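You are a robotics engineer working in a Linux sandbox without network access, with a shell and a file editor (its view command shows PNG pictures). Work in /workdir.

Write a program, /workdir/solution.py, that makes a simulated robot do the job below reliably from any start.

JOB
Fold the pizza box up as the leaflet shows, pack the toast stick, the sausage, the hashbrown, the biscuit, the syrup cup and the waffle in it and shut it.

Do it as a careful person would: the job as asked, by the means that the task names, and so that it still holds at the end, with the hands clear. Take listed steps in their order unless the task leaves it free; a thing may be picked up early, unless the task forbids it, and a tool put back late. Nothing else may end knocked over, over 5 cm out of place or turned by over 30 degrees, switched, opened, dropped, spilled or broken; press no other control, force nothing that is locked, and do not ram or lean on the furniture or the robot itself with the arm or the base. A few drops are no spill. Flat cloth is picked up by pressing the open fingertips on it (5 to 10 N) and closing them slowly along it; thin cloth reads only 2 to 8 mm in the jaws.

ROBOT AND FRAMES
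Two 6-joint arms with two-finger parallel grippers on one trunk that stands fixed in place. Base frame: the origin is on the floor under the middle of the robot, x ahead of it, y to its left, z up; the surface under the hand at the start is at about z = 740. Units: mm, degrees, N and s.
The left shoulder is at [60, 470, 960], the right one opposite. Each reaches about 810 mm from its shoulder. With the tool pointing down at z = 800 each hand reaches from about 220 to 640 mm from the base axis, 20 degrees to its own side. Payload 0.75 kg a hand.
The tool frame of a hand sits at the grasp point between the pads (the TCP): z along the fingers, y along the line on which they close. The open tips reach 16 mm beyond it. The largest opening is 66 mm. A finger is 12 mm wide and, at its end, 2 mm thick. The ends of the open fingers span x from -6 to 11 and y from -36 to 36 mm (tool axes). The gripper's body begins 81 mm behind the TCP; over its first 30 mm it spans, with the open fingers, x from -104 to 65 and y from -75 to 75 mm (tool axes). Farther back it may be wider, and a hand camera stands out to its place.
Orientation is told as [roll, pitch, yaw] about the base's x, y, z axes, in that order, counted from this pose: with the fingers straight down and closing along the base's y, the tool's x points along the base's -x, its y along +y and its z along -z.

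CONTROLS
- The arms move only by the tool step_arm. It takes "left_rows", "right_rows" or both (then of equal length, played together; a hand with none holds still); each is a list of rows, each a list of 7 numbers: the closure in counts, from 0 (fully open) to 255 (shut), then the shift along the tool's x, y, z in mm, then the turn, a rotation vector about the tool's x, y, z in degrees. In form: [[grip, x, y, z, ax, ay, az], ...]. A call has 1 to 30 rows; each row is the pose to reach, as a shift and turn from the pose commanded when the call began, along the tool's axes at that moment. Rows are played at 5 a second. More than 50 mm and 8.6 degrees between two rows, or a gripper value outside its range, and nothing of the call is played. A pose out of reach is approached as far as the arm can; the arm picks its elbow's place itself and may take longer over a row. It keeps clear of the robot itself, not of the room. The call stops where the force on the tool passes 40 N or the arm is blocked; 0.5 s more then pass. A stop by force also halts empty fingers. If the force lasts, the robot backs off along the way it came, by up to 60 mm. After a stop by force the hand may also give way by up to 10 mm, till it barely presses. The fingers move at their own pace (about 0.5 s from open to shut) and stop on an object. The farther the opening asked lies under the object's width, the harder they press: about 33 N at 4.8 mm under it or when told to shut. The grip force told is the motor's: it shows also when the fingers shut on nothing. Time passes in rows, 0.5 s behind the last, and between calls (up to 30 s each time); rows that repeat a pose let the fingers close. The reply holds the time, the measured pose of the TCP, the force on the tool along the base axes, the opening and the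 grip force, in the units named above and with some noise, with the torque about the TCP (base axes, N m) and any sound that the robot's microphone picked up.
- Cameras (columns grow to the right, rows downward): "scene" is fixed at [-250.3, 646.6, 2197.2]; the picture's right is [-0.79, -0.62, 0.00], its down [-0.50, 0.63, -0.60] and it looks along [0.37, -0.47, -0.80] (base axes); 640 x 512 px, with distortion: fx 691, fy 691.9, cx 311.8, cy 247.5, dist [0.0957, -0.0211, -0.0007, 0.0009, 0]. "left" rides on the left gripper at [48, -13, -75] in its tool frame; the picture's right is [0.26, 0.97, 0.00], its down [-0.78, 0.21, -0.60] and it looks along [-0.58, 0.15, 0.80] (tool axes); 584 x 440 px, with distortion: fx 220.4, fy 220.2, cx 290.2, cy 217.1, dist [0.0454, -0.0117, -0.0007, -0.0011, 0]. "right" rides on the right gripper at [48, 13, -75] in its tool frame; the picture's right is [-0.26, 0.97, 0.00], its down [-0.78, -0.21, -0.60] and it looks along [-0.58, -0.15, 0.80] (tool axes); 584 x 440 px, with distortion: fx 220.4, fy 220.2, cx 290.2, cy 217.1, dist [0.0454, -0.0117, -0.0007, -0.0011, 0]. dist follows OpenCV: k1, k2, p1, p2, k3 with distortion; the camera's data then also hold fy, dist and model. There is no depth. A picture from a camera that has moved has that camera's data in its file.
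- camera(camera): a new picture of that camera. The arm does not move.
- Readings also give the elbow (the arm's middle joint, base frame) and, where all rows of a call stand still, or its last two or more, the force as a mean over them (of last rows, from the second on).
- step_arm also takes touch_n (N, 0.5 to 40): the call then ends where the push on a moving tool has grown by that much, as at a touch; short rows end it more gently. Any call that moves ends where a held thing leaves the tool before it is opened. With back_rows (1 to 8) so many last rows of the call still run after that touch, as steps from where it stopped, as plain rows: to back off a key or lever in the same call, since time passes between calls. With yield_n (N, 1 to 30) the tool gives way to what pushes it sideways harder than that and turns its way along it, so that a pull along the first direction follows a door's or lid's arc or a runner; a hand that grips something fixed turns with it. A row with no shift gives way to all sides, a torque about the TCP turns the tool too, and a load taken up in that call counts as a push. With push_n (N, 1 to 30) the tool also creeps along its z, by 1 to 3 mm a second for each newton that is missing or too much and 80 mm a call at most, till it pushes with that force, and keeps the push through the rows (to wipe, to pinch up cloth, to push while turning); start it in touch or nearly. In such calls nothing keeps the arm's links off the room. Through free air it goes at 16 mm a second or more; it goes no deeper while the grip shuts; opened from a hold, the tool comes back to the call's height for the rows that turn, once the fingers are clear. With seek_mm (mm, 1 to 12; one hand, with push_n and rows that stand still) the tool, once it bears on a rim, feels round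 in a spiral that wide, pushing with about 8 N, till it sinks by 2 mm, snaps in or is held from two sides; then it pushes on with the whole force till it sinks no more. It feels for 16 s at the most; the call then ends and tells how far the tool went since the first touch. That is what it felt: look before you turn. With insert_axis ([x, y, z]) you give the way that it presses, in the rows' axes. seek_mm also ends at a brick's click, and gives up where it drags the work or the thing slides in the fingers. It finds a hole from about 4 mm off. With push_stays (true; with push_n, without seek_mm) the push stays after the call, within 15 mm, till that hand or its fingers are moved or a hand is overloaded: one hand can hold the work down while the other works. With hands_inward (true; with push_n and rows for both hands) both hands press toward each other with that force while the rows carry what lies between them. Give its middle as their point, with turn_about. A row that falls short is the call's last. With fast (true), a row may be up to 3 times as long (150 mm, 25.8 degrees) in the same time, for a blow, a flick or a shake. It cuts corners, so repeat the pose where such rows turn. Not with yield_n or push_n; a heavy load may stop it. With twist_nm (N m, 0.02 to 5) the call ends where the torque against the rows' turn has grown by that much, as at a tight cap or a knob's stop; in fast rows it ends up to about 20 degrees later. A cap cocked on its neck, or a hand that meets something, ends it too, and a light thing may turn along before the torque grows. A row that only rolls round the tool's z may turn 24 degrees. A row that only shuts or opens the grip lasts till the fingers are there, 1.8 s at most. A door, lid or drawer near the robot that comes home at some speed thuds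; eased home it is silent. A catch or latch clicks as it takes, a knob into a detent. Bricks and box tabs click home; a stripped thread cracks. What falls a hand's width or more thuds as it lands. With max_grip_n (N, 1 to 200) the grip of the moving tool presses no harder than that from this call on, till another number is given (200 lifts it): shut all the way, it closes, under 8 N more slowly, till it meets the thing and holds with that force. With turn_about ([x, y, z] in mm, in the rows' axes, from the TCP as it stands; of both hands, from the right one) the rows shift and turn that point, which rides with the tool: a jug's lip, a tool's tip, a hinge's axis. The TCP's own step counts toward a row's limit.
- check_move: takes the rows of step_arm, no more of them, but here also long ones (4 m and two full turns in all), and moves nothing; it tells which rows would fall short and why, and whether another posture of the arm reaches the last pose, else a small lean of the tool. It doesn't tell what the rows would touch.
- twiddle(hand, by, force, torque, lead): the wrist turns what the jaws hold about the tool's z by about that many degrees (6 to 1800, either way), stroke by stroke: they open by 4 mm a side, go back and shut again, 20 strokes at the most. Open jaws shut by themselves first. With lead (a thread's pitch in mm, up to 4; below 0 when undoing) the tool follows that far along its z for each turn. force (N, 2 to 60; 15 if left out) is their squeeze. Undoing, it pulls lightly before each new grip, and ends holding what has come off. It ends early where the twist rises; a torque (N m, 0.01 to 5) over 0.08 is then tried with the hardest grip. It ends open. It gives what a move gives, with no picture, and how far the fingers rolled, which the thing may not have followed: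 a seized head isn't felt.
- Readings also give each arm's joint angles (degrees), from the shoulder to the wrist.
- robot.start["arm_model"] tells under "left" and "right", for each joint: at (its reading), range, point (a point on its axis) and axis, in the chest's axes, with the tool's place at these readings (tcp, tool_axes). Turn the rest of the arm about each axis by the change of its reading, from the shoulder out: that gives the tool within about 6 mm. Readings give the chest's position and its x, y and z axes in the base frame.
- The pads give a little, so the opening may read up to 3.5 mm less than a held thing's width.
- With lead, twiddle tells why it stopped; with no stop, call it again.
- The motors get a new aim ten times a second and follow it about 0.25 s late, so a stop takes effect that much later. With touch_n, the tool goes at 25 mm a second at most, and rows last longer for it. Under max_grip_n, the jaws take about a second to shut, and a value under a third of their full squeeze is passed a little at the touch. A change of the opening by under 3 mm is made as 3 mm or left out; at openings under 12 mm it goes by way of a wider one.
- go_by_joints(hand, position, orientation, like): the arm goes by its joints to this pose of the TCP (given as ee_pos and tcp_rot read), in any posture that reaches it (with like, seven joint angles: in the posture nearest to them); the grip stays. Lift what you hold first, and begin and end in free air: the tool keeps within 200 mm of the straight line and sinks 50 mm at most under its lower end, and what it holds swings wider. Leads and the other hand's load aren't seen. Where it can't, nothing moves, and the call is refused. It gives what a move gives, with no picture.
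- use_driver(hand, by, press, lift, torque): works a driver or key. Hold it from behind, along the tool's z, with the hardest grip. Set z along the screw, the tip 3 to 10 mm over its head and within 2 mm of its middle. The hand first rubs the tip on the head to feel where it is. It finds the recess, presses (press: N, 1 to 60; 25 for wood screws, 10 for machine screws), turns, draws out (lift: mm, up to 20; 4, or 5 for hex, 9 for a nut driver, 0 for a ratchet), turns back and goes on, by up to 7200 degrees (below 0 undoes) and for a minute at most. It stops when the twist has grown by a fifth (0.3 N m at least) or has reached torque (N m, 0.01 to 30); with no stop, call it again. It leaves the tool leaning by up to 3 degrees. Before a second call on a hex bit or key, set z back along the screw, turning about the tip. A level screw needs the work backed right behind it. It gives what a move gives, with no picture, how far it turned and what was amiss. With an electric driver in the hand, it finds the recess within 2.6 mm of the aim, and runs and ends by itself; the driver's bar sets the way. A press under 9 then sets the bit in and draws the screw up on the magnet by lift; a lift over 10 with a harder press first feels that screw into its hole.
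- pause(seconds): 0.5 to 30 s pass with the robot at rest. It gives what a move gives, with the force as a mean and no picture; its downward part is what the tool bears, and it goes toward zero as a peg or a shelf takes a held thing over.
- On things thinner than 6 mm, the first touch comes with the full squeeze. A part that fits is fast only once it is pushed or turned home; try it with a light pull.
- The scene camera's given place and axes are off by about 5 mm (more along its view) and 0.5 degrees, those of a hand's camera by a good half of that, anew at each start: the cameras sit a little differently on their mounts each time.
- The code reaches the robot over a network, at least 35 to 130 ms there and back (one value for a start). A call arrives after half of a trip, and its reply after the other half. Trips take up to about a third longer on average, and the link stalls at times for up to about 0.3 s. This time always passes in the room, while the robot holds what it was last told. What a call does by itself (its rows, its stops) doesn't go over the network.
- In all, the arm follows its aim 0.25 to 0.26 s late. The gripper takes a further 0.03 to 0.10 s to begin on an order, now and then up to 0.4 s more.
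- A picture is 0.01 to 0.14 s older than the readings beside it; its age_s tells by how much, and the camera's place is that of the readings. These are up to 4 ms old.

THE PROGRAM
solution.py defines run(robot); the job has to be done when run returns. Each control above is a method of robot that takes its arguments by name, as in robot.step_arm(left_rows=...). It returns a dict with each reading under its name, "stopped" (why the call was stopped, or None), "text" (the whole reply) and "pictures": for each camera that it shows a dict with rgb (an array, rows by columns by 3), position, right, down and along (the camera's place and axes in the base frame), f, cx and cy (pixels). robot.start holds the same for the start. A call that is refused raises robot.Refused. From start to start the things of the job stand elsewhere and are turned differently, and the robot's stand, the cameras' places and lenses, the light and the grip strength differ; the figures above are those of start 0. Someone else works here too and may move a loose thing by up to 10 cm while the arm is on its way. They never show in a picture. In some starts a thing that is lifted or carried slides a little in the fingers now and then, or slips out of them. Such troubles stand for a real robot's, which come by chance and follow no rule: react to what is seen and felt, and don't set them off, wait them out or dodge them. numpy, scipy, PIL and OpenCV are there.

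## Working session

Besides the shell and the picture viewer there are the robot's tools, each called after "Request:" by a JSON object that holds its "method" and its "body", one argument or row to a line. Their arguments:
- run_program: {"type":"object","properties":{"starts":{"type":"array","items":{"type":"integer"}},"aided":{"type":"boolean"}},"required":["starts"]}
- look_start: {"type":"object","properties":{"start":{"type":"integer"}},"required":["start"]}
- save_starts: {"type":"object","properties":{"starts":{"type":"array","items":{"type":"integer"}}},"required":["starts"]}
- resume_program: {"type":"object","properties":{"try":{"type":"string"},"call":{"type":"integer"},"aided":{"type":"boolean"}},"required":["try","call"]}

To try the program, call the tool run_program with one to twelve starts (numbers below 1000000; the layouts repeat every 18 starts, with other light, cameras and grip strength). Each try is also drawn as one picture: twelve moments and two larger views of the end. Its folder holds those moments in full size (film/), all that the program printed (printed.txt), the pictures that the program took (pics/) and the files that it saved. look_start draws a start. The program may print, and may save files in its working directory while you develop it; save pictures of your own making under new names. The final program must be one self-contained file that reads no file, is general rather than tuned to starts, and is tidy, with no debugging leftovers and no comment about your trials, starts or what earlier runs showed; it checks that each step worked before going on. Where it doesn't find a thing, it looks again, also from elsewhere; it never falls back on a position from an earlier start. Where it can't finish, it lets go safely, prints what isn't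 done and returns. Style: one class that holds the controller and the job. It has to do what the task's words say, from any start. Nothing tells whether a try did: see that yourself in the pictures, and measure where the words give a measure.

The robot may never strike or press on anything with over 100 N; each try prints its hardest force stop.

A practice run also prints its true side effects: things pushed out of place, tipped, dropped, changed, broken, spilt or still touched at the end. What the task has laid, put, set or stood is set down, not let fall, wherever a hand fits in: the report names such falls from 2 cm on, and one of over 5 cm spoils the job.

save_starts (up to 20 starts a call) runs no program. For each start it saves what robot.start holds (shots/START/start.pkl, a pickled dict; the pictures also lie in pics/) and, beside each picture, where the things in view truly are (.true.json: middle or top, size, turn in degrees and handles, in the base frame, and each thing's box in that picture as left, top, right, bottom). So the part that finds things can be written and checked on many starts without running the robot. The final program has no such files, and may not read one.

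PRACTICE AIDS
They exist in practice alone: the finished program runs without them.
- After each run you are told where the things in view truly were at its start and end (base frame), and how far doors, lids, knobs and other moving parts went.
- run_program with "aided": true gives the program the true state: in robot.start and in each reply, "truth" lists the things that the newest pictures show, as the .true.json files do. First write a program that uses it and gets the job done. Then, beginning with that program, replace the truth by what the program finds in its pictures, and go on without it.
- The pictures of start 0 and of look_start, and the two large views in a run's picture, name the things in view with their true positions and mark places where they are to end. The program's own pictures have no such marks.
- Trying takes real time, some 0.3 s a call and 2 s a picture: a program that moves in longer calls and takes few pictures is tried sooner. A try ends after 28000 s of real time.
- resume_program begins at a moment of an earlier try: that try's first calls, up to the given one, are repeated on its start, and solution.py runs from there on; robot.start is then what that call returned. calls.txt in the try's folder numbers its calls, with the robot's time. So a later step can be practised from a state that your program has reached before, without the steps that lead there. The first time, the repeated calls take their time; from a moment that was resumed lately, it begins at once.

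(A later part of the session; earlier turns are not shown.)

```bash
cd /workdir && cat src/d_fold.py; cat exp/common.py exp/e17.py exp/e13.py
```

```text
    # ------------------------------------------------------------------ folding

    def opening(self, hand="right"):
        return self.reading[hand + "_width"]

    def fingertips(self, hand, sense):
        """Where the pinning fingertip and the working one are."""
        tip, tool = self.pose(hand)
        half = tool[:, 1] * sense * self.opening(hand) / 2
        return tip - half, tip + half

    @staticmethod
    def spanning(pinning, working, down, sense):
        """The pose and opening with the fingertips at two points and the fingers about along `down`."""
        across = unit(working - pinning)
        along = unit(down - across * (down @ across))
        return ((pinning + working) / 2, np.array([np.cross(across * sense, along), across * sense, along]).T,
                np.linalg.norm(working - pinning))

    def crease(self, name, along):
        """A crease that lies on the table, with the hand's easiest way of standing astride it."""
        parent, (x, y), axis, _ = PANELS[name]
        y -= 3.4 * (name == "inner")
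        origin, out = self.at(*vec(x, y, 0) + np.abs(axis) * along), self.way(*np.cross(Z, axis))
        tilts = (0, 10, -10, 18, -18) if self.angle(name) > FLAT else (0,)
        aside = np.cross(Z, out) * 19 * (name in ("inner", "flap"))  # centres the gripper's body between the walls
        options = [Crease(origin + aside * sense, out, sense, tilt, lean)
                   for sense in (1, -1) for tilt in tilts for lean in (STEEPEST, 36, 24)]
        return min(options, key=lambda crease: abs(crease.tilt) / 3 - 4 * crease.lean + self.strain(
            "right", [self.astride(crease, 5, CARD, lean, 50) for lean in np.linspace(-5, crease.lean, 7)]))

    @staticmethod
    def astride(crease, inset, height, lean, width):
        """The pose with one fingertip that far inside a crease and that high, the other outside it."""
        lean = turn(np.cross(crease.out, Z) * lean)
        across, along = lean @ crease.out, lean @ turn(crease.out * crease.tilt) @ -Z
        side = np.cross(across * crease.sense, along)
        lift = TIP_THICKNESS * max(across[2], 0) + TIP_WIDTH / 2 * abs(side[2])
        return (crease.origin - crease.out * inset + Z * (height + lift) + across * width / 2,
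                np.array([side, across * crease.sense, along]).T, width)

    def inset(self, crease):
        """How far inside the crease the pinning fingertip is."""
        return (crease.origin - self.fingertips("right", crease.sense)[0]) @ crease.out

    def pin(self, crease, inset):
        """Feels for the table with one fingertip and pins the card with the other; returns the lean at
        which the first just clears the table."""
        low = OPEN * np.sin(np.radians(5))
        self.press("right", self.astride(crease, inset, low, -5, OPEN), 12)
        table = self.fingertips("right", crease.sense)[1][2]
        self.bear("right", [self.astride(crease, inset, CARD, lean, OPEN) for lean in (-2.6, 0)], -Z * PIN)
        card = self.fingertips("right", crease.sense)[0][2]
        self.tell(f"table {table - TABLE:.2f} card {card - table:.2f}")
        return np.degrees((table + 0.6 - card) / (OPEN - 4))

    def pinned(self, crease, inset, steps, push=PIN, pull=0.0, tighter=0.0, speed=7.0):
        """With one fingertip pressed on the card, goes through these leans and openings. A pull inward
        takes the squeeze off that fingertip, so that it doesn't slide."""
        self.bear("right", [(*self.astride(crease, inset, CARD, lean, width)[:2], width - tighter)
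                            for lean, width in steps], -Z * push - crease.out * pull, speed)

    def follow(self, crease, inset):
        """The crease where it lies now that the card has gone along with the pinning fingertip."""
        shift = (self.fingertips("right", crease.sense)[0] + crease.out * inset - crease.origin) * [1, 1, 0]
        self.state[BOX][:2] += (crease.out * (shift @ crease.out))[:2]
        self.force["right"][:2] = self.load["right"][:2]
        return crease._replace(origin=crease.origin + shift)

    def pinch(self, crease, inset, lean, span, length):
        """Shuts the jaws from that span on; tells whether they stop at the panel's edge. A steep
        panel doesn't stop them: it rises along the outer finger."""
        while span > inset + 0.35 * length:
            self.pinned(crease, inset, [(lean, span - 5 * (lean > 20))] * 2, PIN + 2, pull=2, tighter=10, speed=60)
            self.tell(f"pinch {span:.1f} inset {self.inset(crease):.1f}")
            if self.opening() > span - 8:
                return True
            span = self.opening() - 1
        return False

    def roll(self, crease, inset, leans, length):
        """The outer fingertip, which holds the panel's edge, lifts it as the hand rolls over the pinning one."""
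        held = self.opening()
        angle = np.arccos(min((held - inset) / length, 1))
        ahead = angle + np.arcsin(inset / length * np.sin(np.radians(leans)))
        spans = held + length * (np.cos(ahead) - np.cos(angle)) - inset * (1 - np.cos(np.radians(leans)))
        self.pinned(crease, inset, zip(leans, spans), PIN + 2, pull=2, tighter=10, speed=60)
        self.peek(f"rolled {leans[-1]:.0f} {spans[-1]:.1f} inset {self.inset(crease):.1f}")

    def raise_panel(self, name, crease, length):
        """Takes a low panel's edge with one fingertip and rolls it up; one that gets steep is shut farther."""
        angle = self.angle(name)
        inset, level = min(OPEN - 4 - length * np.cos(np.radians(angle)), 16), -1.5
        self.move("right", self.astride(crease, inset, 12, level if angle > FLAT else -5, OPEN), speed=15)
        self.settle("right")
        if angle > FLAT:
            self.press("right", self.astride(crease, inset, CARD, level, OPEN), PIN)
        else:
            level = self.pin(crease, inset)
        inset = self.inset(crease)
        self.disturb(name, min(angle + 24, 60))
        self.squeeze = 8.5
        lean, steep = level, True
        if self.pinch(crease, inset, level, inset + length * np.cos(np.radians(angle)), length):
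            held, lean = self.opening(), crease.lean
            start = [level + 1, level + 3]
            if angle <= FLAT:  # the fingertip holds best at the very foot of the edge
                self.pinned(crease, inset, [(level - 0.7, held), (level - 1.2, held)], tighter=3, pull=2, speed=60)
                self.tell("seated %.2f" % np.subtract(*self.fingertips("right", crease.sense))[2])
                start = np.linspace(level - 0.8, 1, 6)
            self.roll(crease, inset, np.r_[start, np.linspace(3.5, lean, 12)], length)
            steep = angle > 15 and not self.pinch(crease, inset, lean, self.opening() - 1, length)
        if steep and angle > 15:
            self.squeeze = 12.0
            self.pinned(crease, inset, [(max(lean, 20), inset + 6), (crease.lean, 0.67 * inset + 2)], 12,
                        tighter=6, speed=4)
            self.peek("leant")
            self.pinned(crease, inset, [(crease.lean * 0.65, inset + 12), (0, inset + 32)], 8, speed=7)
        else:
            self.pinned(crease, inset, [(max(lean - 5, level), (self.opening() + OPEN) / 2),
                                        (max(lean - 12, level), OPEN), (level, OPEN)], 11, speed=60)
        return self.follow(crease, inset)

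    @staticmethod
    def reaching(inset, angle):
        """The lean and opening that put the outer fingertip on a panel that stands at that angle."""
        a, radius = np.radians(angle), 0.7 * inset
        out = inset + TIP_THICKNESS + radius * np.cos(a) + CARD / 2 * np.sin(a)
        up = radius * np.sin(a) - CARD / 2 * (1 + np.cos(a))
        return np.degrees(np.arctan2(up, out)), np.hypot(out, up) - TIP_THICKNESS

    def flatten(self, name, crease, length, last):
        """Pins the card as far inside a raised panel as the jaws span, and holds the panel bent over to an angle."""
        inset = min(length + 4, OPEN - length * np.cos(np.radians(self.angle(name))) - 6)
        self.move("right", self.astride(crease, inset, 60, -1, OPEN), self.astride(crease, inset, 8, -1, OPEN), speed=15)
        self.settle("right")
        self.press("right", self.astride(crease, inset, CARD, -1, OPEN), PIN)
        inset = self.inset(crease)
        self.disturb(name, lasting(last, HOLD))
        sweep = [self.reaching(inset, angle) for angle in np.linspace(85, last, 7)]
        self.squeeze = 15.0
        self.pinned(crease, inset, sweep, PIN + 3, speed=6)
        self.peek(f"swept {last:.0f} inset {inset:.1f} {self.inset(crease):.1f}")
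        self.call("pause", seconds=HOLD)
        self.pinned(crease, inset, sweep[-2::-1] + [(0, OPEN)], 8, speed=6)
        return self.follow(crease, inset)

    def stand_up(self, name, along):
        """Raises a flat panel and bends it over so far that it springs back to about upright."""
        length, wanted, least, last = STANDING[name.split()[-1]]
        for count in range(9):
            inset = 18 + 32 * (self.state[FOLD[name]] > 45)
            self.travel("right", *self.astride(self.crease(name, along), inset, 62, 0, OPEN),
                        height=TABLE + (62 if count else 110))
            self.look()
            angle, crease = self.angle(name), self.crease(name, along)
            self.log("crease", name, along, crease.sense, crease.tilt, crease.lean, round(angle))
            if angle >= least:
                return
            if angle < 45:
                crease = self.raise_panel(name, crease, length)
            else:
                last = min(last + (wanted - angle) / 0.65 * (angle > 72), 178)
                crease = self.flatten(name, crease, length, last)
            inset, width = self.inset(crease), self.width["right"]
            self.move("right", self.astride(crease, inset, 8, 0, width),
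                      self.astride(crease, inset + (OPEN - width) / 2, 14, 0, OPEN), speed=15)
        raise Failed(f"the {name} panel doesn't stand")

    def retreat(self, hand):
        """Stops pressing, lets go, turns the hand upright over its lower fingertip and lifts it clear."""
        self.squeeze = 200.0
        tip, tool = self.pose(hand)
        self.aim[hand], self.effort[hand], self.width[hand] = self.joints(hand), np.zeros(6), self.opening(hand)
        half = tool[:, 1] * np.copysign(0.5, tool[2, 1])
        lower, wide = tip - half * self.opening(hand) + Z * 4, np.clip(self.opening(hand) + 15, 30, OPEN)
        upright = turn(unit(np.cross(tool[:, 2], -Z)) * max(np.degrees(np.arccos(-tool[2, 2])) - 8, 0))
        if not self.reaches(hand, tip + Z * 95, upright @ tool, 2):
            upright = np.eye(3)
        self.move(hand, (tip + Z, tool), (tip + Z * 2.5, tool), (tip + Z * 4, tool), (lower + half * wide, tool, wide),
                  speed=4)
        tip = lower + upright @ half * wide
        self.move(hand, (tip, upright @ tool), (tip + Z * excess(TABLE + 95 - tip[2]), upright @ tool), speed=20)

    def let_go(self):
        for hand in HANDS:
            if self.pose(hand)[0][2] < TABLE + 65:
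                self.retreat(hand)

    def attempt(self, step, *arguments, tries=6):
        """Does a step; where it goes wrong, lets go, finds the box anew and tries again."""
        for count in range(tries):
            try:
                if count:
                    self.relocate()
                return step(*arguments)
            except Failed as trouble:
                self.log("RETRY", step.__name__, trouble)
                self.let_go()
                if count == tries - 1:
                    raise

    def fold_all(self, fold, cost, ways):
        """Folds some panels, the easiest first; a way is a panel's name and where to work on it."""
        tried = dict.fromkeys(ways, 0)

        def fold_easiest():
            left = list(tried)
            way = left[self.make_room(*[lambda spot, way=way: cost(*way, spot) + 8 * tried[way] for way in left])]
            tried[way] += 1
            fold(*way)
            return way[0]

        while tried:
            done = self.attempt(fold_easiest)
            tried = {way: count for way, count in tried.items() if way[0] != done}
            self.mark(done.replace(" ", "_"))

    def ear_cost(self, name, corner, spot):
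        pin = spot(corner[0] * 76, corner[1] * 60)
        return self.upright_cost(pin, 140) + 5 * excess(40 - on_map(self.support, pin))

    def fold_ear(self, name, corner):
        """One fingertip pins the floor near the corner while the hand turns and shuts the ear against it."""
        s, e = corner

        def pose(sense, heading, width, height=0.0):
            across = self.way(-s * np.sin(np.radians(heading)), e * np.cos(np.radians(heading)), 0.05)
            pinning = self.at(s * 76, e * 66, CARD + height)
            return self.spanning(pinning, pinning + unit(across) * width, -Z, sense)

        sweep = ((-58, OPEN), (-27, 60), (-8, 53), (14, 35), (33, 18), (52, CARD + 2))
        pose = partial(pose, min((1, -1), key=lambda sense: self.strain("right", [pose(sense, *step) for step in sweep])))
        self.travel("right", *pose(*sweep[0], 62))
        self.settle("right")
        self.move("right", pose(*sweep[0], 8), speed=14)
        self.press("right", pose(*sweep[0]), PIN)
        self.disturb(name, 74 + 8 * (e > 0))
        self.squeeze = 20.0
        self.bear("right", [pose(*step) for step in sweep[1:]], -Z * PIN)
        self.peek("ear over")
        if e > 0:
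            self.call("pause", seconds=HOLD)
        self.bear("right", [pose(45, 30), pose(40, OPEN)], -Z * 12, speed=9)
        self.peek("ear free")
        self.move("right", pose(40, OPEN, 10), pose(40, OPEN, 70), speed=25)
        self.relocate()
        if self.angle(name) < 55:
            raise Failed(f"the {name} isn't folded in")
def home(j):
    def turned(spot):
        a = spot(0, 1) - spot(0, 0)
        yaw = np.degrees(np.arctan2(-a[:, 0], a[:, 1])) % 360
        return 3 * np.where(yaw > 270, 0, yaw) + 0.2 * np.linalg.norm(spot(0, -80) - [400, -400], axis=1)
    j.relocate()
    for k in range(5):
        if -40 < wrap(j.state[BOX][2]) < 40: break
        goal, wall, _ = j.best_place([turned])
        j.shift(wall, goal); j.relocate(); j.tell("shifted")

def experiment(j):
    j.sync("right"); j.cheat = True
    home(j)
    j.make_room(j.front_cost)
    for side in SIDES:
        j.shift(side, j.state[BOX].copy())
    j.relocate(); j.tell("ready")
    j.park("right")
    j.survey_left()
    j.mark("ready")
    def hook(name, outside=None, pushing=None):
        if name == "up":
            j.snap("scene"); j.mark("up"); return
        if name == "pinched":
            j.snap("left", "pinched"); j.snap("scene"); return
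        j.snap("right", "pushed"); j.snap("scene"); j.mark("pushed")
        def top(): return j.angles().get("top", 0)
        def tips(): return [j.local(p)[1:] for p in j.fingertips("left", 1)]
        j.squeeze = 200.0
        pose = outside(103, 32, 48, 22)[:2]
        for push in (10, 14, 18, 22, 26, 30, 32, 32, 32, 32, 32):
            try:
                j.move("left", (*pose, 0, j.way(0, -4, -push)), speed=1); j.grip("left", 0, rows=5)
            except Failed as e:
                j.log(e); break
            j.tell(f"press {push} {tips()}", "left")
            if top() > 87: break
        j.snap("left", "seated"); j.snap("right", "seated"); j.snap("scene")
        j.move("left", (*pose, 0, j.way(0, -3, -3)), speed=1); j.tell("eased", "left")
        j.move("right", pushing(80, 20), speed=4); j.tell("right back")
        j.move("right", pushing(30, 60), speed=14); j.tell("right off")
        j.move("left", outside(108, 32, 48, 45), speed=4); j.tell("loose", "left")
        j.move("left", outside(135, 75, 45, 50), speed=12); j.tell("left off", "left")
    j.hook = hook
    j.fold_front()
    j.park("left"); j.relocate(); j.snap('scene'); j.tell("latched")
def experiment(j):
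    j.get_ready()
    j.fold_sides()
    def hook(name):
        if name == "ear" and not hasattr(j, "slowed"):
            j.slowed = True; slow(j, 2)
        if name == "ear end": j.__dict__.pop("send", None)
    j.hook = hook
    j.fold_ears()
    j.bend_inner_wall()
    j.fold_wings()
```

```bash
cd /workdir && cat src/f_food.py; cat v/mock.py
```

```text
    # ------------------------------------------------------------------ finding the foods

    def solids(self, panels=CREASES, foods=()):
        """These panels and foods as slabs: axes, middles, sizes and corner radii."""
        poses, slabs = panel_poses(self.state), []
        for name in panels:
            low, high = np.min(PANELS[name][3], 0), np.max(PANELS[name][3], 0)
            rotation, shift = poses[name]
            slabs.append((rotation, rotation @ vec(*(low + high) / 2, CARD / 2) + shift, vec(*high - low, CARD), 0))
        for name in foods:
            pose, (size, corner, *_) = self.things[name], THINGS[name]
            slabs.append((turn(Z * pose[3]), pose[:3] + Z * size[2] / 2, size, corner))
        return [np.array(part, float) for part in zip(*slabs)]

    def ground(self, place):
        """The height of what lies under a place: the box's floor, the board or the table."""
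        if np.abs(self.local(vec(*place[:2], 0))[:2]).max() < 98:
            return TABLE + CARD
        board, size = self.things["board"], THINGS["board"].size
        return TABLE + size[2] * (outline_distance((vec(*place[:2], 0) - board[:3]) @ turn(Z * board[3]), size, 0) < 0)

    @staticmethod
    def colours(rgb, blur):
        """A picture's redness, yellowness and brightness."""
        red, green, blue = cv2.split(np.log(cv2.GaussianBlur(rgb.astype(np.float32), (0, 0), blur) + 8))
        return np.stack([red - green, green - blue, green], -1)

    def match(self, name, picture, near, span):
        """The best match, within a span of a place, of a thing that lies at that place's height: score and pose."""
        size, corner, tint, grain = THINGS[name]
        scale = 5.0 if name == "board" else 2.5 if span > 200 else 1.25
        half = int(np.hypot(*size[:2]) / 2 / scale) + 5
        origin = near[:2] - span - half * scale
        view = self.top_view(picture, near[2] + size[2] - (9 if name == "sausage" else 2), origin,
                             [2 * (span + half * scale)] * 2, scale)
        everything = self.colours(picture["rgb"], 1.5)
        wood = np.median(everything[(everything[..., 0] > 0.25) & (everything[..., 1] > 0.33)
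                                    & (everything[..., 2] > np.log(50))], 0)
        colours = np.minimum(self.colours(view, 1.6 / scale) - wood, [0.24, 0.5, 9])
        alike, wooden = (np.exp(-0.5 * ((miss / spread) ** 2).sum(-1)) for miss, spread in (
            (colours - tint, (0.075, 0.2, 0.45)), (colours, (0.06, 0.09, 0.3))))
        alike *= 1 - wooden
        rough = np.abs(self.colours(view, 1.2 / scale) - self.colours(view, 4 / scale))[..., 2]
        rough = cv2.GaussianBlur(rough, (0, 0), 6 / scale)[half:-half, half:-half]
        unlike = 0.25 * excess(np.abs(np.log((rough + 0.01) / (grain + 0.01))) - 0.45) * (name != "board")
        grid = np.stack(np.meshgrid(*[np.arange(-half, half + 1) * scale] * 2, indexing="ij"), -1)
        best = (-np.inf,)
        for yaw in np.arange(0, symmetry(name), 3 if symmetry(name) > 15 else 15):
            distance = outline_distance(grid @ turn(Z * yaw)[:2, :2], size, corner)
            inside = np.clip(0.5 - distance / scale, 0, 1) * (distance > -28)
            rim = (distance > 1) & (distance < 5 + 2 * scale)
            score = cv2.matchTemplate(np.float32(alike), np.float32(inside / inside.sum() - rim / rim.sum()),
                                      cv2.TM_CCORR) - unlike
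            row, column = np.unravel_index(score.argmax(), score.shape)
            best = max(best, (score.max(), yaw, row, column))
        score, yaw, row, column = best
        return score, vec(*origin + (vec(row, column) + half) * scale, near[2], yaw)

    def sight(self, name, picture, near, span):
        """Looks for a food in a picture, about a place; notes where it lies and tells whether it was seen."""
        score, pose = self.match(name, picture, vec(*near[:2], self.ground(near)), span)
        if pose[2] != self.ground(pose):
            score, pose = self.match(name, picture, vec(*pose[:2], self.ground(pose)), 25)
        self.spotted(name, picture, score, pose)
        seen = score > max(0.2, *(self.match(other, picture, pose, 25)[0] for other in PACKING if other != name))
        if seen:
            self.things[name] = pose
        return seen

    def sight_closely(self, hand, name, near):
        """Looks for a food under a hand. Glare may hide it, so the hand also looks from a little aside."""
        tip, tool = forward(hand, self.aim[hand])
        inward = unit((SHOULDER[hand] - tip) * [1, 1, 0])
        for aside in (0 * Z, 45 * inward + 10 * Z, 25 * inward + 45 * np.cross(Z, inward) + 25 * Z):
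            if aside.any():
                self.move(hand, (tip + aside, tool))
            if self.sight(name, self.shoot(hand), near, 125):
                return
        raise Failed(f"the {name} isn't where it was")

    def survey_foods(self, names):
        """Finds the board and these foods anywhere within reach: with the scene camera, else with the left hand's."""
        for hand in HANDS:
            self.park(hand)
        picture, middle = self.shoot("scene"), vec(470, 20, TABLE)
        self.forget(BOX, [25, 25, 6])
        self.observe(picture)
        self.things["board"] = self.match("board", picture, middle, 330)[1]
        missing = [name for name in names if not self.sight(name, picture, middle, 380)]
        tray, board = self.at(0, 0, 0), self.things["board"][:3]
        for place in (tray, (tray + board) / 2, board):
            if missing:
                self.overlook(place)
                picture = self.shoot("left")
                missing = [name for name in missing if not self.sight(name, picture, place, 190)]
        if missing:
            raise Failed(f"the {missing[0]} can't be found")

    def overlook(self, place):
        """Brings the left hand's camera over a place, or as near to it as it gets."""
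        radial = (place - SHOULDER["left"]) * [1, 1, 0]
        tip = SHOULDER["left"] + unit(radial) * np.clip(np.linalg.norm(radial) + 15, 330, 625)
        heading = np.degrees(np.arctan2(radial[1], radial[0]))
        self.travel("left", vec(max(tip[0], BEAM + 90), tip[1], TABLE + 150),
                    turn(Z * heading) @ turn(Y * -16) @ DOWN, OPEN)

    # ------------------------------------------------------------------ packing

    @staticmethod
    def holding(name, pose, grip, height=0.0):
        """The hand's pose when it holds a food: turned about it, leaning along it and rolled across it."""
        (yaw, lean, roll), (_, width, thickness) = grip, THINGS[name].size
        tool = turn(Z * (pose[3] + yaw)) @ turn(X * roll) @ turn(Y * lean) @ DOWN
        lowest = 4 + abs(lean) / 14 + abs(tool[2, 1]) * width / 2
        return pose[:3] + Z * (thickness / 2 + height) + tool[:, 2] * (thickness / 2 - lowest) / -tool[2, 2], tool

    def grips(self, hand, name, pose, spare):
        """For each lean, a hand's cheapest grip on a food at a pose, with its cost. The jaws are that much
        wider than the food."""
        solids = self.solids(foods=[other for other in PACKING if other != name])
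        width = THINGS[name].size[1]
        rolls = np.array([0, 1, -1] if symmetry(name) > 15 else [0]) * min(350 / width, 13)

        def cost(grip):
            tip, tool = self.holding(name, pose, grip)
            strain = self.strain(hand, [(tip, tool), (vec(*tip[:2], CARRY + 4), tool)])
            if strain == np.inf:
                return strain
            gap = clearance(*arm_balls(hand, inverse(hand, tip, tool), min(width + spare, OPEN)), solids)
            return strain / 2 + abs(grip[1]) / 4 + 35 * bool(grip[2]) + 6 * excess(2 - gap)

        return {lean: min((cost(grip), grip) for grip in product(range(0, 360, symmetry(name)), [lean], rolls))
                for lean in (0, 12, -12, 22, -22, 32, -32, 40)}

    def stopovers(self, name):
        """Free poses between the arms, where one can set a food down for the other."""
        (length, width, height), _ = THINGS[name][:2]
        solids = self.solids(foods=[other for other in PACKING if other != name])
        places = sorted(product(range(280, 600, 30), range(-240, 241, 30)),
                        key=lambda place: max(np.hypot(*(place - SHOULDER[hand][:2])) for hand in HANDS))
        found = []
        for place, yaw in product(places, (90, 45, 135) if symmetry(name) > 15 else (0,)):
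            pose, axes = vec(*place, self.ground(place), yaw), turn(Z * yaw)
            corners = [pose[:3] + axes @ vec(a * (length / 2 + 4), b * (width / 2 + 14), 0) for a, b in product((1, -1), (1, -1))]
            line = pose[:3] + Z * height / 2 + np.outer([-1, 0, 1], axes[:, 0] * (length - width) / 2)
            firm = pose[2] > TABLE or min(on_map(self.room, np.array(corners)).min(), on_map(self.support, np.array(corners)).min() - 25) > 0
            if firm and all(self.ground(corner) == pose[2] for corner in corners) and clearance(line, width / 2, solids) > 14:
                found.append(pose)
                if len(found) == 16:
                    break
        return found

    def slot(self, name):
        return vec(*self.at(*PACKING[name], CARD), self.state[BOX][2])

    def plan_transfer(self, name):
        """The cheapest way of bringing a food to its place, or to a stopover from which it can be brought there."""
        def grips(pose, spare):
            return {hand: self.grips(hand, name, pose, spare) for hand in HANDS}

        def best(takes, puts, goal):
            return min((Transfer(cost + puts[hand][lean][0], name, hand, grip, puts[hand][lean][1], goal)
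                        for hand in HANDS for lean, (cost, grip) in takes[hand].items()), key=lambda plan: plan.cost)

        takes, puts = grips(self.things[name], 16), grips(self.slot(name), 7)
        plans = [best(takes, puts, self.slot(name))]
        if plans[0].cost > 40 + sum(min(cost for hand in HANDS for cost, _ in ways[hand].values()) for ways in (takes, puts)):
            for pose in self.stopovers(name):
                there = grips(pose, 16)
                first = best(takes, there, pose)
                plans.append(first._replace(cost=first.cost + 40 + best(there, puts, pose).cost))
        return min(plans, key=lambda plan: plan.cost)

    def next_transfer(self, names):
        """The plan for the first of these foods that is easy to pack, else for the easiest."""
        plans = []
        for name in names:
            plans.append(self.plan_transfer(name))
            if plans[-1].cost < 130:
                break
        plan = min(plans, key=lambda plan: plan.cost)
        if plan.cost == np.inf:
            raise Failed(f"the {plan.name} is out of reach")
        return plan

    def pick_up(self, plan):
        """Takes a food, unless the hand's camera shows that it doesn't lie where the plan has it; tells which."""
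        name, hand = plan.name, plan.hand
        expected, width = self.things[name], THINGS[name].size[1]
        self.park(HANDS[hand == "left"])
        tip, tool = self.holding(name, expected, plan.take)
        self.travel(hand, vec(*tip[:2], CARRY + 4), tool, OPEN, height=CARRY + 4)
        self.sight_closely(hand, name, expected)
        pose = self.things[name]
        pose[3] = expected[3] + wrap(pose[3] - expected[3], symmetry(name)) * (symmetry(name) > 15)
        holding = partial(self.holding, name, pose, plan.take)
        if np.linalg.norm(pose[:3] - expected[:3]) > 12 or abs(pose[3] - expected[3]) > 10 or not self.reaches(hand, *holding(), 1):
            return False
        self.move(hand, (*holding(45), min(width + 18, OPEN)), holding(26), speed=12)
        self.settle(hand)
        self.move(hand, holding(), speed=7)
        self.settle(hand, tries=2)
        self.squeeze = 4.0
        self.grip(hand, 0, rows=6)
        self.tell("gripped " + name, hand)
        if abs(self.opening(hand) - width) > 8:
            raise Failed(f"the {name} isn't between the fingers")
        self.carrying = True
        self.move(hand, holding(20), speed=7)
        return True

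    def carry(self, hand, name, pose, grip):
        tip, tool = self.holding(name, pose, grip)
        self.travel(hand, vec(*tip[:2], CARRY), tool, height=CARRY)
        self.things[name] = pose + vec(0, 0, CARRY - tip[2], 0)

    def set_down(self, hand, name, pose, grip):
        """Lowers the food that a hand holds to a pose, lets go and rises."""
        holding = partial(self.holding, name, pose, grip)
        self.move(hand, holding(55), holding(30), speed=12)
        self.settle(hand)
        self.move(hand, holding(1.5), speed=6)
        self.settle(hand, tries=2)
        self.tell("lowered " + name, hand)
        self.carrying, self.things[name] = False, pose
        self.grip(hand, min(self.opening(hand) + 8, OPEN), rows=3)
        self.move(hand, holding(26), speed=7)
        self.move(hand, holding(55), (*holding(CARRY - pose[2]), OPEN), speed=15)

    def transfer(self, plan):
        """Carries a food to its place in the box or to a stopover, and sees where it has come to lie."""
        _, name, hand, take, put, goal = plan
        boxed = np.array_equal(goal, self.slot(name))
        try:
            if not self.pick_up(plan):
                return
            origin = self.things[name]
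            self.carry(hand, name, goal, put)
            picture = self.shoot(hand)
            score, held = self.match(name, picture, self.things[name], 15)
            self.spotted(name, picture, score, held)
            slid = vec(*(held - self.things[name])[:3], 0) * (score > 0.25)
            if boxed:
                self.glance(picture)
                goal = self.slot(name)
            self.set_down(hand, name, goal - slid, put)
        except Failed:
            if self.carrying and self.opening(hand) > THINGS[name].size[1] - 8:
                self.carry(hand, name, origin, take)
                self.set_down(hand, name, origin, take)
            self.carrying = False
            raise
        self.sight_closely(hand, name, goal)

    def glance(self, picture):
        """Corrects the state by a picture of the box, which may have been nudged; its lid may have crept."""
        self.forget(BOX, [3, 3, 0.9])
        self.forget([FOLD["back"], FOLD["lid"]], 1.5)
        self.observe(picture)

    def packed(self, name, tolerance):
        """Whether a food lies that near to its place, and clear of where the wings and the flap go."""
        pose, (size, corner, *_) = self.things[name], THINGS[name]
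        axes = turn(Z * (pose[3] - self.state[BOX][2]))[:2, :2]
        extent = np.abs(axes) @ (vec(*size[:2]) / 2 - corner) + corner
        return (np.linalg.norm(pose[:2] - self.slot(name)[:2]) < tolerance
                and np.all(np.abs(self.local(pose[:3])[:2] + [0, 4]) + extent < [84, 93]))

    def pack(self):
        """Packs the foods one by one. After a mishap, all that isn't packed yet is looked for anew."""
        tries, waiting = dict.fromkeys(PACKING, 0), list(PACKING)
        self.attempt(self.survey_foods, waiting, tries=2)
        while waiting:
            plan = self.next_transfer(waiting)
            self.log("plan", plan)
            tries[plan.name] += 1
            if tries[plan.name] > 9:
                raise Failed(f"the {plan.name} isn't packed")
            try:
                self.transfer(plan)
            except Failed as trouble:
                self.log("RETRY", plan.name, trouble)
                self.let_go()
                self.attempt(self.survey_foods, waiting, tries=2)
            waiting = [name for name in waiting if not self.packed(name, 10 + 15 * excess(tries[name] - 3))]
"""Dry run of solution.py: ideal arms, no pictures. usage: mock.py mark.pkl [seed]"""
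import sys,os,types,pickle,random
os.makedirs('/tmp/mock',exist_ok=True)
mark=os.path.abspath(sys.argv[1]); os.chdir('/tmp/mock')
random.seed(int(sys.argv[2]) if len(sys.argv)>2 else 0)
exec(open('/workdir/solution.py').read())
class Mock(Dev):
    def call(self, control, **a):
        r=dict(self.reading,stopped=None,text=''); self.calls+=1
        for h in HANDS:
            if control=='step_arm' and h+'_rows' in a:
                rows=a[h+'_rows']; assert 1<=len(rows)<=30
                r['time_s']+=0.2*len(rows)+0.5
                q=self.aim[h]-self.state[JOINTS[h]]; tip,tool=forward(h,q)
                r[h+'_ee_pos']=list(tip-tool@TIP); r[h+'_tcp_rot']=list(to_rpy(tool)); r[h+'_joint angles']=list(np.insert(q,2,0))
                r[h+'_contact_force']=list(-self.force[h])
                w=OPEN*(1-rows[-1][0]/255)
                r[h+'_width']=min(OPEN,max(w+(9 if 28<w<58 and random.random()<0.9 else 0),2.5))
        if control=='pause': r['time_s']+=a['seconds']
        self.reading=r; return r
    def look(self,camera='right'): self.covariance=np.diag(np.minimum(np.diag(self.covariance),1))
    def peek(self,*a): pass
    def tell(self,*a): pass
    def angles(self): return {}
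    def snap(self,*a): pass
    def get_ready(self): pass
    def sync(self,*a): pass
    def survey_left(self): pass
m=pickle.load(open(mark,'rb'))
j=Mock(types.SimpleNamespace(start=m['reading']),[mark])
try: experiment(j)
except Exception: print(traceback.format_exc()[-900:])
print('calls',j.calls,'time',round(j.reading['time_s']))
```

```bash
cd /workdir && ls runs | tail -8 && grep -E "push |pressed|released|rested|held|back raised|left off|look|place|pin tray|wing " runs/067*/log.txt | cut -c1-230 | tail -45; cat lg2.sh
```

```text
068_start104
068_start105
068_start106
068_start107
068_start108
068_start110
068_start112
068_start116
[631 1320s] look right 146/0 d [-4.5 -2.4 -0.7] 
[631 1320s] place [48. 36.  6.] 40 22 now 165 room 28
[637 1336s] look right 117/2 d [-4.8 -1.8 -0.8] 
[637 1336s] place [0. 0. 0.] 22 22 now 22 room 24
[638 1340s] pin tray (1, 30, 38, 10)
[662 1413s] wing (-1, -1) 3.052650742257766
[670 1427s] wing held tip [ -87.6 -258.6   24.9] err [2.9 3.4 2.9] w 2.2 gf 14.1 F [2.  2.6 0.1] box (402, -95, 741, 4, 0) NFE=90 inner=93 top=86 front=90 near=89 lid=-1 NW=90 far=89
[671 1429s] swing [8. 3.] tip [ -87.8 -252.4   50.9] err [2.7 3.2 1.5] w 2.2 gf 13.6 F [ 1.1  4.1 -1.7] box (402, -95, 741, 4, 0) NFE=90 inner=93 top=86 front=90 near=89 lid=4 NW=90 far=89
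[672 1431s] swing [18.  3.] tip [ -89.2 -243.9   74.5] err [ 1.3  1.4 -0.3] w 2.2 gf 13.6 F [ 1.8  7.4 -6.2] box (402, -96, 741, 4, 0) NFE=90 inner=93 top=86 front=90 near=89 lid=4 NW=91 far=89
[673 1433s] swing [28.  3.] tip [ -87.5 -232.1   98.3] err [ 3.  -1.3  0.2] w 2.2 gf 14.0 F [ 2.6  8.  -7. ] box (402, -96, 742, 5, 0) NFE=90 inner=93 top=86 front=90 near=89 lid=4 NW=91 far=89
[674 1435s] swing [37.  3.] tip [ -85.2 -216.8  119.6] err [ 5.3 -4.2  1. ] w 2.2 gf 13.3 F [ 3.1  5.2 -7.4] box (403, -97, 743, 5, 1) NFE=90 inner=93 top=86 front=90 near=89 lid=5 NW=92 far=89
[675 1436s] swing [47.  3.] tip [ -85.2 -195.6  137.4] err [ 5.3 -4.5  1.7] w 2.2 gf 13.8 F [-0.3  2.2 -5.7] box (402, -97, 742, 5, 1) NFE=90 inner=93 top=86 front=90 near=89 lid=4 NW=93 far=89
[676 1438s] swing [57.  3.] tip [ -86.3 -170.8  150.6] err [ 4.2 -3.7  1.7] w 2.2 gf 14.0 F [-0.1  0.2 -6.5] box (402, -97, 742, 5, 0) NFE=90 inner=93 top=86 front=90 near=89 lid=4 NW=93 far=89
[677 1440s] swing [66.  3.] tip [ -86.5 -145.   160.5] err [ 4.  -3.8  2.6] w 2.2 gf 13.8 F [-1.2 -0.7 -3.5] box (402, -97, 741, 5, 0) NFE=90 inner=93 top=86 front=90 near=89 lid=6 NW=94 far=89
[678 1442s] swing [76.  3.] tip [ -86.5 -115.8  166.3] err [ 4.  -1.6  3.9] w 2.2 gf 14.0 F [-1.3 -0.9 -1.7] box (402, -97, 741, 5, 0) NFE=90 inner=93 top=86 front=90 near=89 lid=9 NW=95 far=89
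[679 1444s] swing [86.  3.] tip [-86.5 -86.9 165.9] err [ 4.  -0.1  3.7] w 2.2 gf 14.4 F [-3.1 -2.   1.6] box (402, -96, 741, 5, 0) NFE=90 inner=93 top=86 front=90 near=89 lid=13 NW=95 far=89
[683 1461s] swing [76. 14.] tip [-85.5 -96.7 164. ] err [ 5.  -1.2  3.6] w 2.2 gf 13.5 F [-3.5 -1.4  3.3] box (403, -96, 741, 5, 0) NFE=90 inner=94 top=86 front=90 near=89 lid=20 NW=95 far=89
[684 1462s] swing [65. 25.] tip [ -85.4 -105.5  160.1] err [ 5.1 -1.5  3.3] w 2.2 gf 13.9 F [-1.8 -1.5  1.4] box (403, -96, 741, 5, 0) NFE=90 inner=94 top=86 front=90 near=89 lid=30 NW=94 far=89
[685 1464s] swing [55. 36.] tip [ -85.2 -113.8  155.7] err [ 5.3 -2.2  4.1] w 2.2 gf 13.6 F [-0.9  1.1  3.9] box (403, -96, 741, 5, 0) NFE=90 inner=94 top=86 front=90 near=89 lid=37 NW=94 far=89
[686 1465s] swing [44. 47.] tip [ -85.2 -121.5  145.7] err [ 5.3 -3.2  1. ] w 2.2 gf 13.3 F [-1.4 -1.4  2.7] box (403, -96, 741, 5, 0) NFE=90 inner=94 top=86 front=90 near=89 lid=52 NW=94 far=89
[687 1467s] swing [34. 58.] tip [ -85.  -125.6  138.4] err [ 5.5 -2.1  1.7] w 2.2 gf 14.0 F [-0.8 -0.4  1.9] box (403, -96, 741, 5, 0) NFE=90 inner=94 top=86 front=90 near=89 lid=61 NW=94 far=89
[697 1493s] back raised tip [ -85.3 -140.2  207.8] err [ 1.6 -4.4 -0.2] w 30.1 gf 0.1 F [-1.   0.4 -0.5] box (399, -90, 741, 5, 0) inner=94 top=86 front=90 near=89 lid=30 flap=96 NW=92 far=89
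[708 1518s] push (28, 12, 100, 64) tip [  -3.5 -229.9   90.1] err [-3.5  0.3  1.6] w 48.0 gf 0.0 F [-0.7  0.3 -0.8] box (404, -109, 741, 5, 0) inner=94 top=85 front=90 near=89 lid=29 flap=96 NW=92 FW=101
[709 1521s] push (44, 22, 100, 64) tip [   0.8 -188.7  129.2] err [ 0.8 -2.4 -0.5] w 48.0 gf 0.0 F [ 1.1 -1.2 -1.1] box (404, -109, 741, 5, 0) inner=94 top=85 front=90 near=89 lid=30 flap=96 NW=92 FW=101
[710 1523s] push (58, 28, 100, 62) tip [   3.  -145.   150.1] err [ 3.  -2.5  1.9] w 48.0 gf 0.1 F [ 1.6 -0.7 -0.8] box (404, -109, 741, 5, 0) inner=94 top=85 front=90 near=89 lid=38 flap=96 NW=92 FW=101
[711 1525s] push (70, 32, 100, 58) tip [   0.7 -105.2  153.9] err [ 0.7 -1.1  1.4] w 48.0 gf 0.0 F [ 0.2 -0.2 -0.7] box (404, -109, 741, 5, 0) inner=94 top=85 front=90 near=89 lid=44 flap=96 NW=92 FW=101
[712 1528s] push (80, 36, 100, 54) tip [  1.5 -71.4 148.6] err [ 1.5 -0.   0.4] w 51.1 gf 0.0 F [ 0.9 -0.6 -0.3] box (404, -109, 741, 5, 0) inner=94 top=85 front=90 lid=49 flap=96 NW=92 FW=101 back=71
[713 1530s] push (86, 42, 100, 48) tip [  1.2 -47.4 139.5] err [ 1.2 -0.   0.9] w 51.1 gf 0.1 F [-0.3 -0.6 -0.4] box (404, -109, 741, 5, 0) inner=94 top=85 front=90 lid=52 flap=96 NW=92 FW=101 back=78
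[717 1535s] left off tip [  1.2 -47.5 139.7] err [ 1.2 -0.2  1. ] w 51.1 gf 0.1 F [-0.3 -1.   0.1] box (399, -90, 741, 5, 0) inner=94 top=85 front=90 lid=51 flap=96 NW=92 FW=101 back=72
[719 1537s] push (87, 50, 100, 40) tip [  0.9 -35.2 131.1] err [ 0.9 -0.8  2.5] w 51.1 gf 0.0 F [-1.4 -0.7  1.5] box (399, -90, 741, 5, 0) inner=94 top=85 front=90 lid=56 flap=96 NW=92 FW=101 back=75
[720 1538s] push (87, 58, 100, 34) tip [  1.7 -24.  122.4] err [1.7 1.1 4.2] w 49.0 gf 0.3 F [0.8 0.2 3.1] box (399, -90, 741, 5, 0) inner=94 top=85 front=90 lid=56 flap=96 NW=93 FW=98 back=81
[721 1540s] push (87, 66, 100, 28) tip [  1.3 -19.7 104.3] err [ 1.3 -2.3 -2.2] w 49.0 gf 0.3 F [ 0.3 -0.2  1.3] box (399, -90, 741, 5, 0) inner=94 top=85 front=90 lid=62 flap=96 NW=95 FW=99 back=84
[722 1542s] push (87, 72, 100, 22) tip [  1.  -15.8  97.8] err [ 1.  -3.1  0.7] w 49.0 gf 0.1 F [-0.6 -0.9  0.2] box (399, -90, 741, 5, 0) inner=94 top=85 front=90 lid=63 flap=96 NW=95 FW=99 back=88
[723 1543s] push (88, 78, 100, 18) tip [ 1.5 -9.7 84.1] err [ 1.5 -2.2 -1.7] w 49.0 gf 0.4 F [-0.2 -0.1 -0.2] box (399, -90, 741, 5, 0) inner=94 top=85 front=90 lid=69 flap=96 NW=95 FW=99 back=90
[724 1545s] push (89, 84, 100, 14) tip [ 2.3 -6.7 73.6] err [ 2.3 -2.9 -0.2] w 49.0 gf 0.5 F [1.2 1.3 0.7] box (399, -90, 741, 5, 0) inner=94 top=85 front=90 lid=77 flap=96 NW=95 FW=99 back=90
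[725 1546s] push (90, 88, 100, 12) tip [ 2.3 -5.5 65.3] err [ 2.3 -3.7  0.1] w 49.0 gf 0.0 F [-1.5 -0.2  0.6] box (399, -90, 741, 5, 0) inner=94 top=85 front=90 lid=83 flap=96 NW=95 FW=99 back=90
[729 1552s] pressed tip [-0.1 -9.1 53.1] err [-0.1 -7.6 -8.6] w 49.0 gf 0.3 F [-0.3  0.8  7.3] box (398, -92, 741, 5, 0) inner=94 top=85 front=90 lid=93 flap=96 NW=95 FW=99 back=89
[732 1578s] held tip [ 0.1 -8.8 53. ] err [ 0.1 -7.3 -8.7] w 49.0 gf 0.5 F [-0.9 -0.1  8.8] box (398, -92, 741, 5, 0) inner=94 top=85 front=90 lid=93 flap=96 NW=95 FW=99 back=89
[733 1579s] released 2 tip [ 3.4 -6.2 61.5] err [ 3.4 -4.7 -2.2] w 49.0 gf 0.5 F [1.3 1.8 0.7] box (400, -90, 741, 5, 0) inner=94 top=85 front=90 lid=88 flap=96 NW=95 FW=99 back=88
[734 1580s] released 5 tip [ 3.7 -7.1 64.4] err [ 3.7 -5.6 -2.3] w 49.0 gf 0.3 F [-0.8 -0.1  0.5] box (400, -90, 741, 5, 0) inner=94 top=85 front=90 lid=86 flap=96 NW=95 FW=99 back=88
[735 1582s] released 10 tip [ 4.1 -6.5 70.8] err [ 4.1 -5.  -0.9] w 49.0 gf 0.4 F [ 2.7  1.6 -0.4] box (400, -90, 741, 5, 0) inner=94 top=85 front=90 lid=83 flap=96 NW=95 FW=99 back=87
[736 1583s] released 20 tip [ 3.9 -7.  79.3] err [ 3.9 -5.5 -2.4] w 49.0 gf 0.1 F [ 2.4  1.2 -0.1] box (399, -90, 741, 5, 0) inner=94 top=85 front=90 lid=78 flap=96 NW=95 FW=98 back=86
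[737 1586s] released 40 tip [ 3.6 -7.2 98.9] err [ 3.6 -5.7 -2.8] w 49.0 gf 0.1 F [ 0.2 -0.6 -0.9] box (399, -90, 741, 5, 0) inner=94 top=85 front=90 lid=69 flap=96 NW=95 FW=98 back=85
[738 1590s] released 80 tip [  3.7  -6.7 139. ] err [ 3.7 -5.2 -2.7] w 49.0 gf 0.0 F [ 1.5  2.  -0.2] box (399, -90, 741, 5, 0) inner=94 top=85 front=90 lid=64 flap=96 NW=95 FW=98 back=84
[739 1600s] rested tip [  3.3  -6.9 139.2] err [ 3.3 -5.4 -2.5] w 49.0 gf 0.0 F [0.7 0.7 0. ] box (399, -90, 741, 5, 0) inner=94 top=85 front=90 lid=64 flap=96 NW=95 FW=98 back=84
#!/bin/bash
# lg2.sh rundir from [to] [drop-pattern] [width]
grep -v '^ ' /workdir/runs/$1/log.txt | awk -F'[[ ]' -v a=${2:-0} -v b=${3:-9999} '$2>=a && $2<=b' | sed -E "s/ +/ /g; s/\[ /[/g; s/ \]/]/g; s/, 74[12],/,/; s/, 0\)/)/; s/the commanded pose.*//; s/^\[([0-9]+) [0-9]+s\]/\1/; s/, /,/g; s/ box / /; s/ (${4:-NBE|FBE|FW|NW|flap})=[0-9]+//g; s/ tip \[[^]]*\]//" | cut -c1-${5:-170}
grep -A40 Traceback /workdir/runs/$1/log.txt | grep -E 'line|Error|Failed' | tail -5 | cut -c1-150
```

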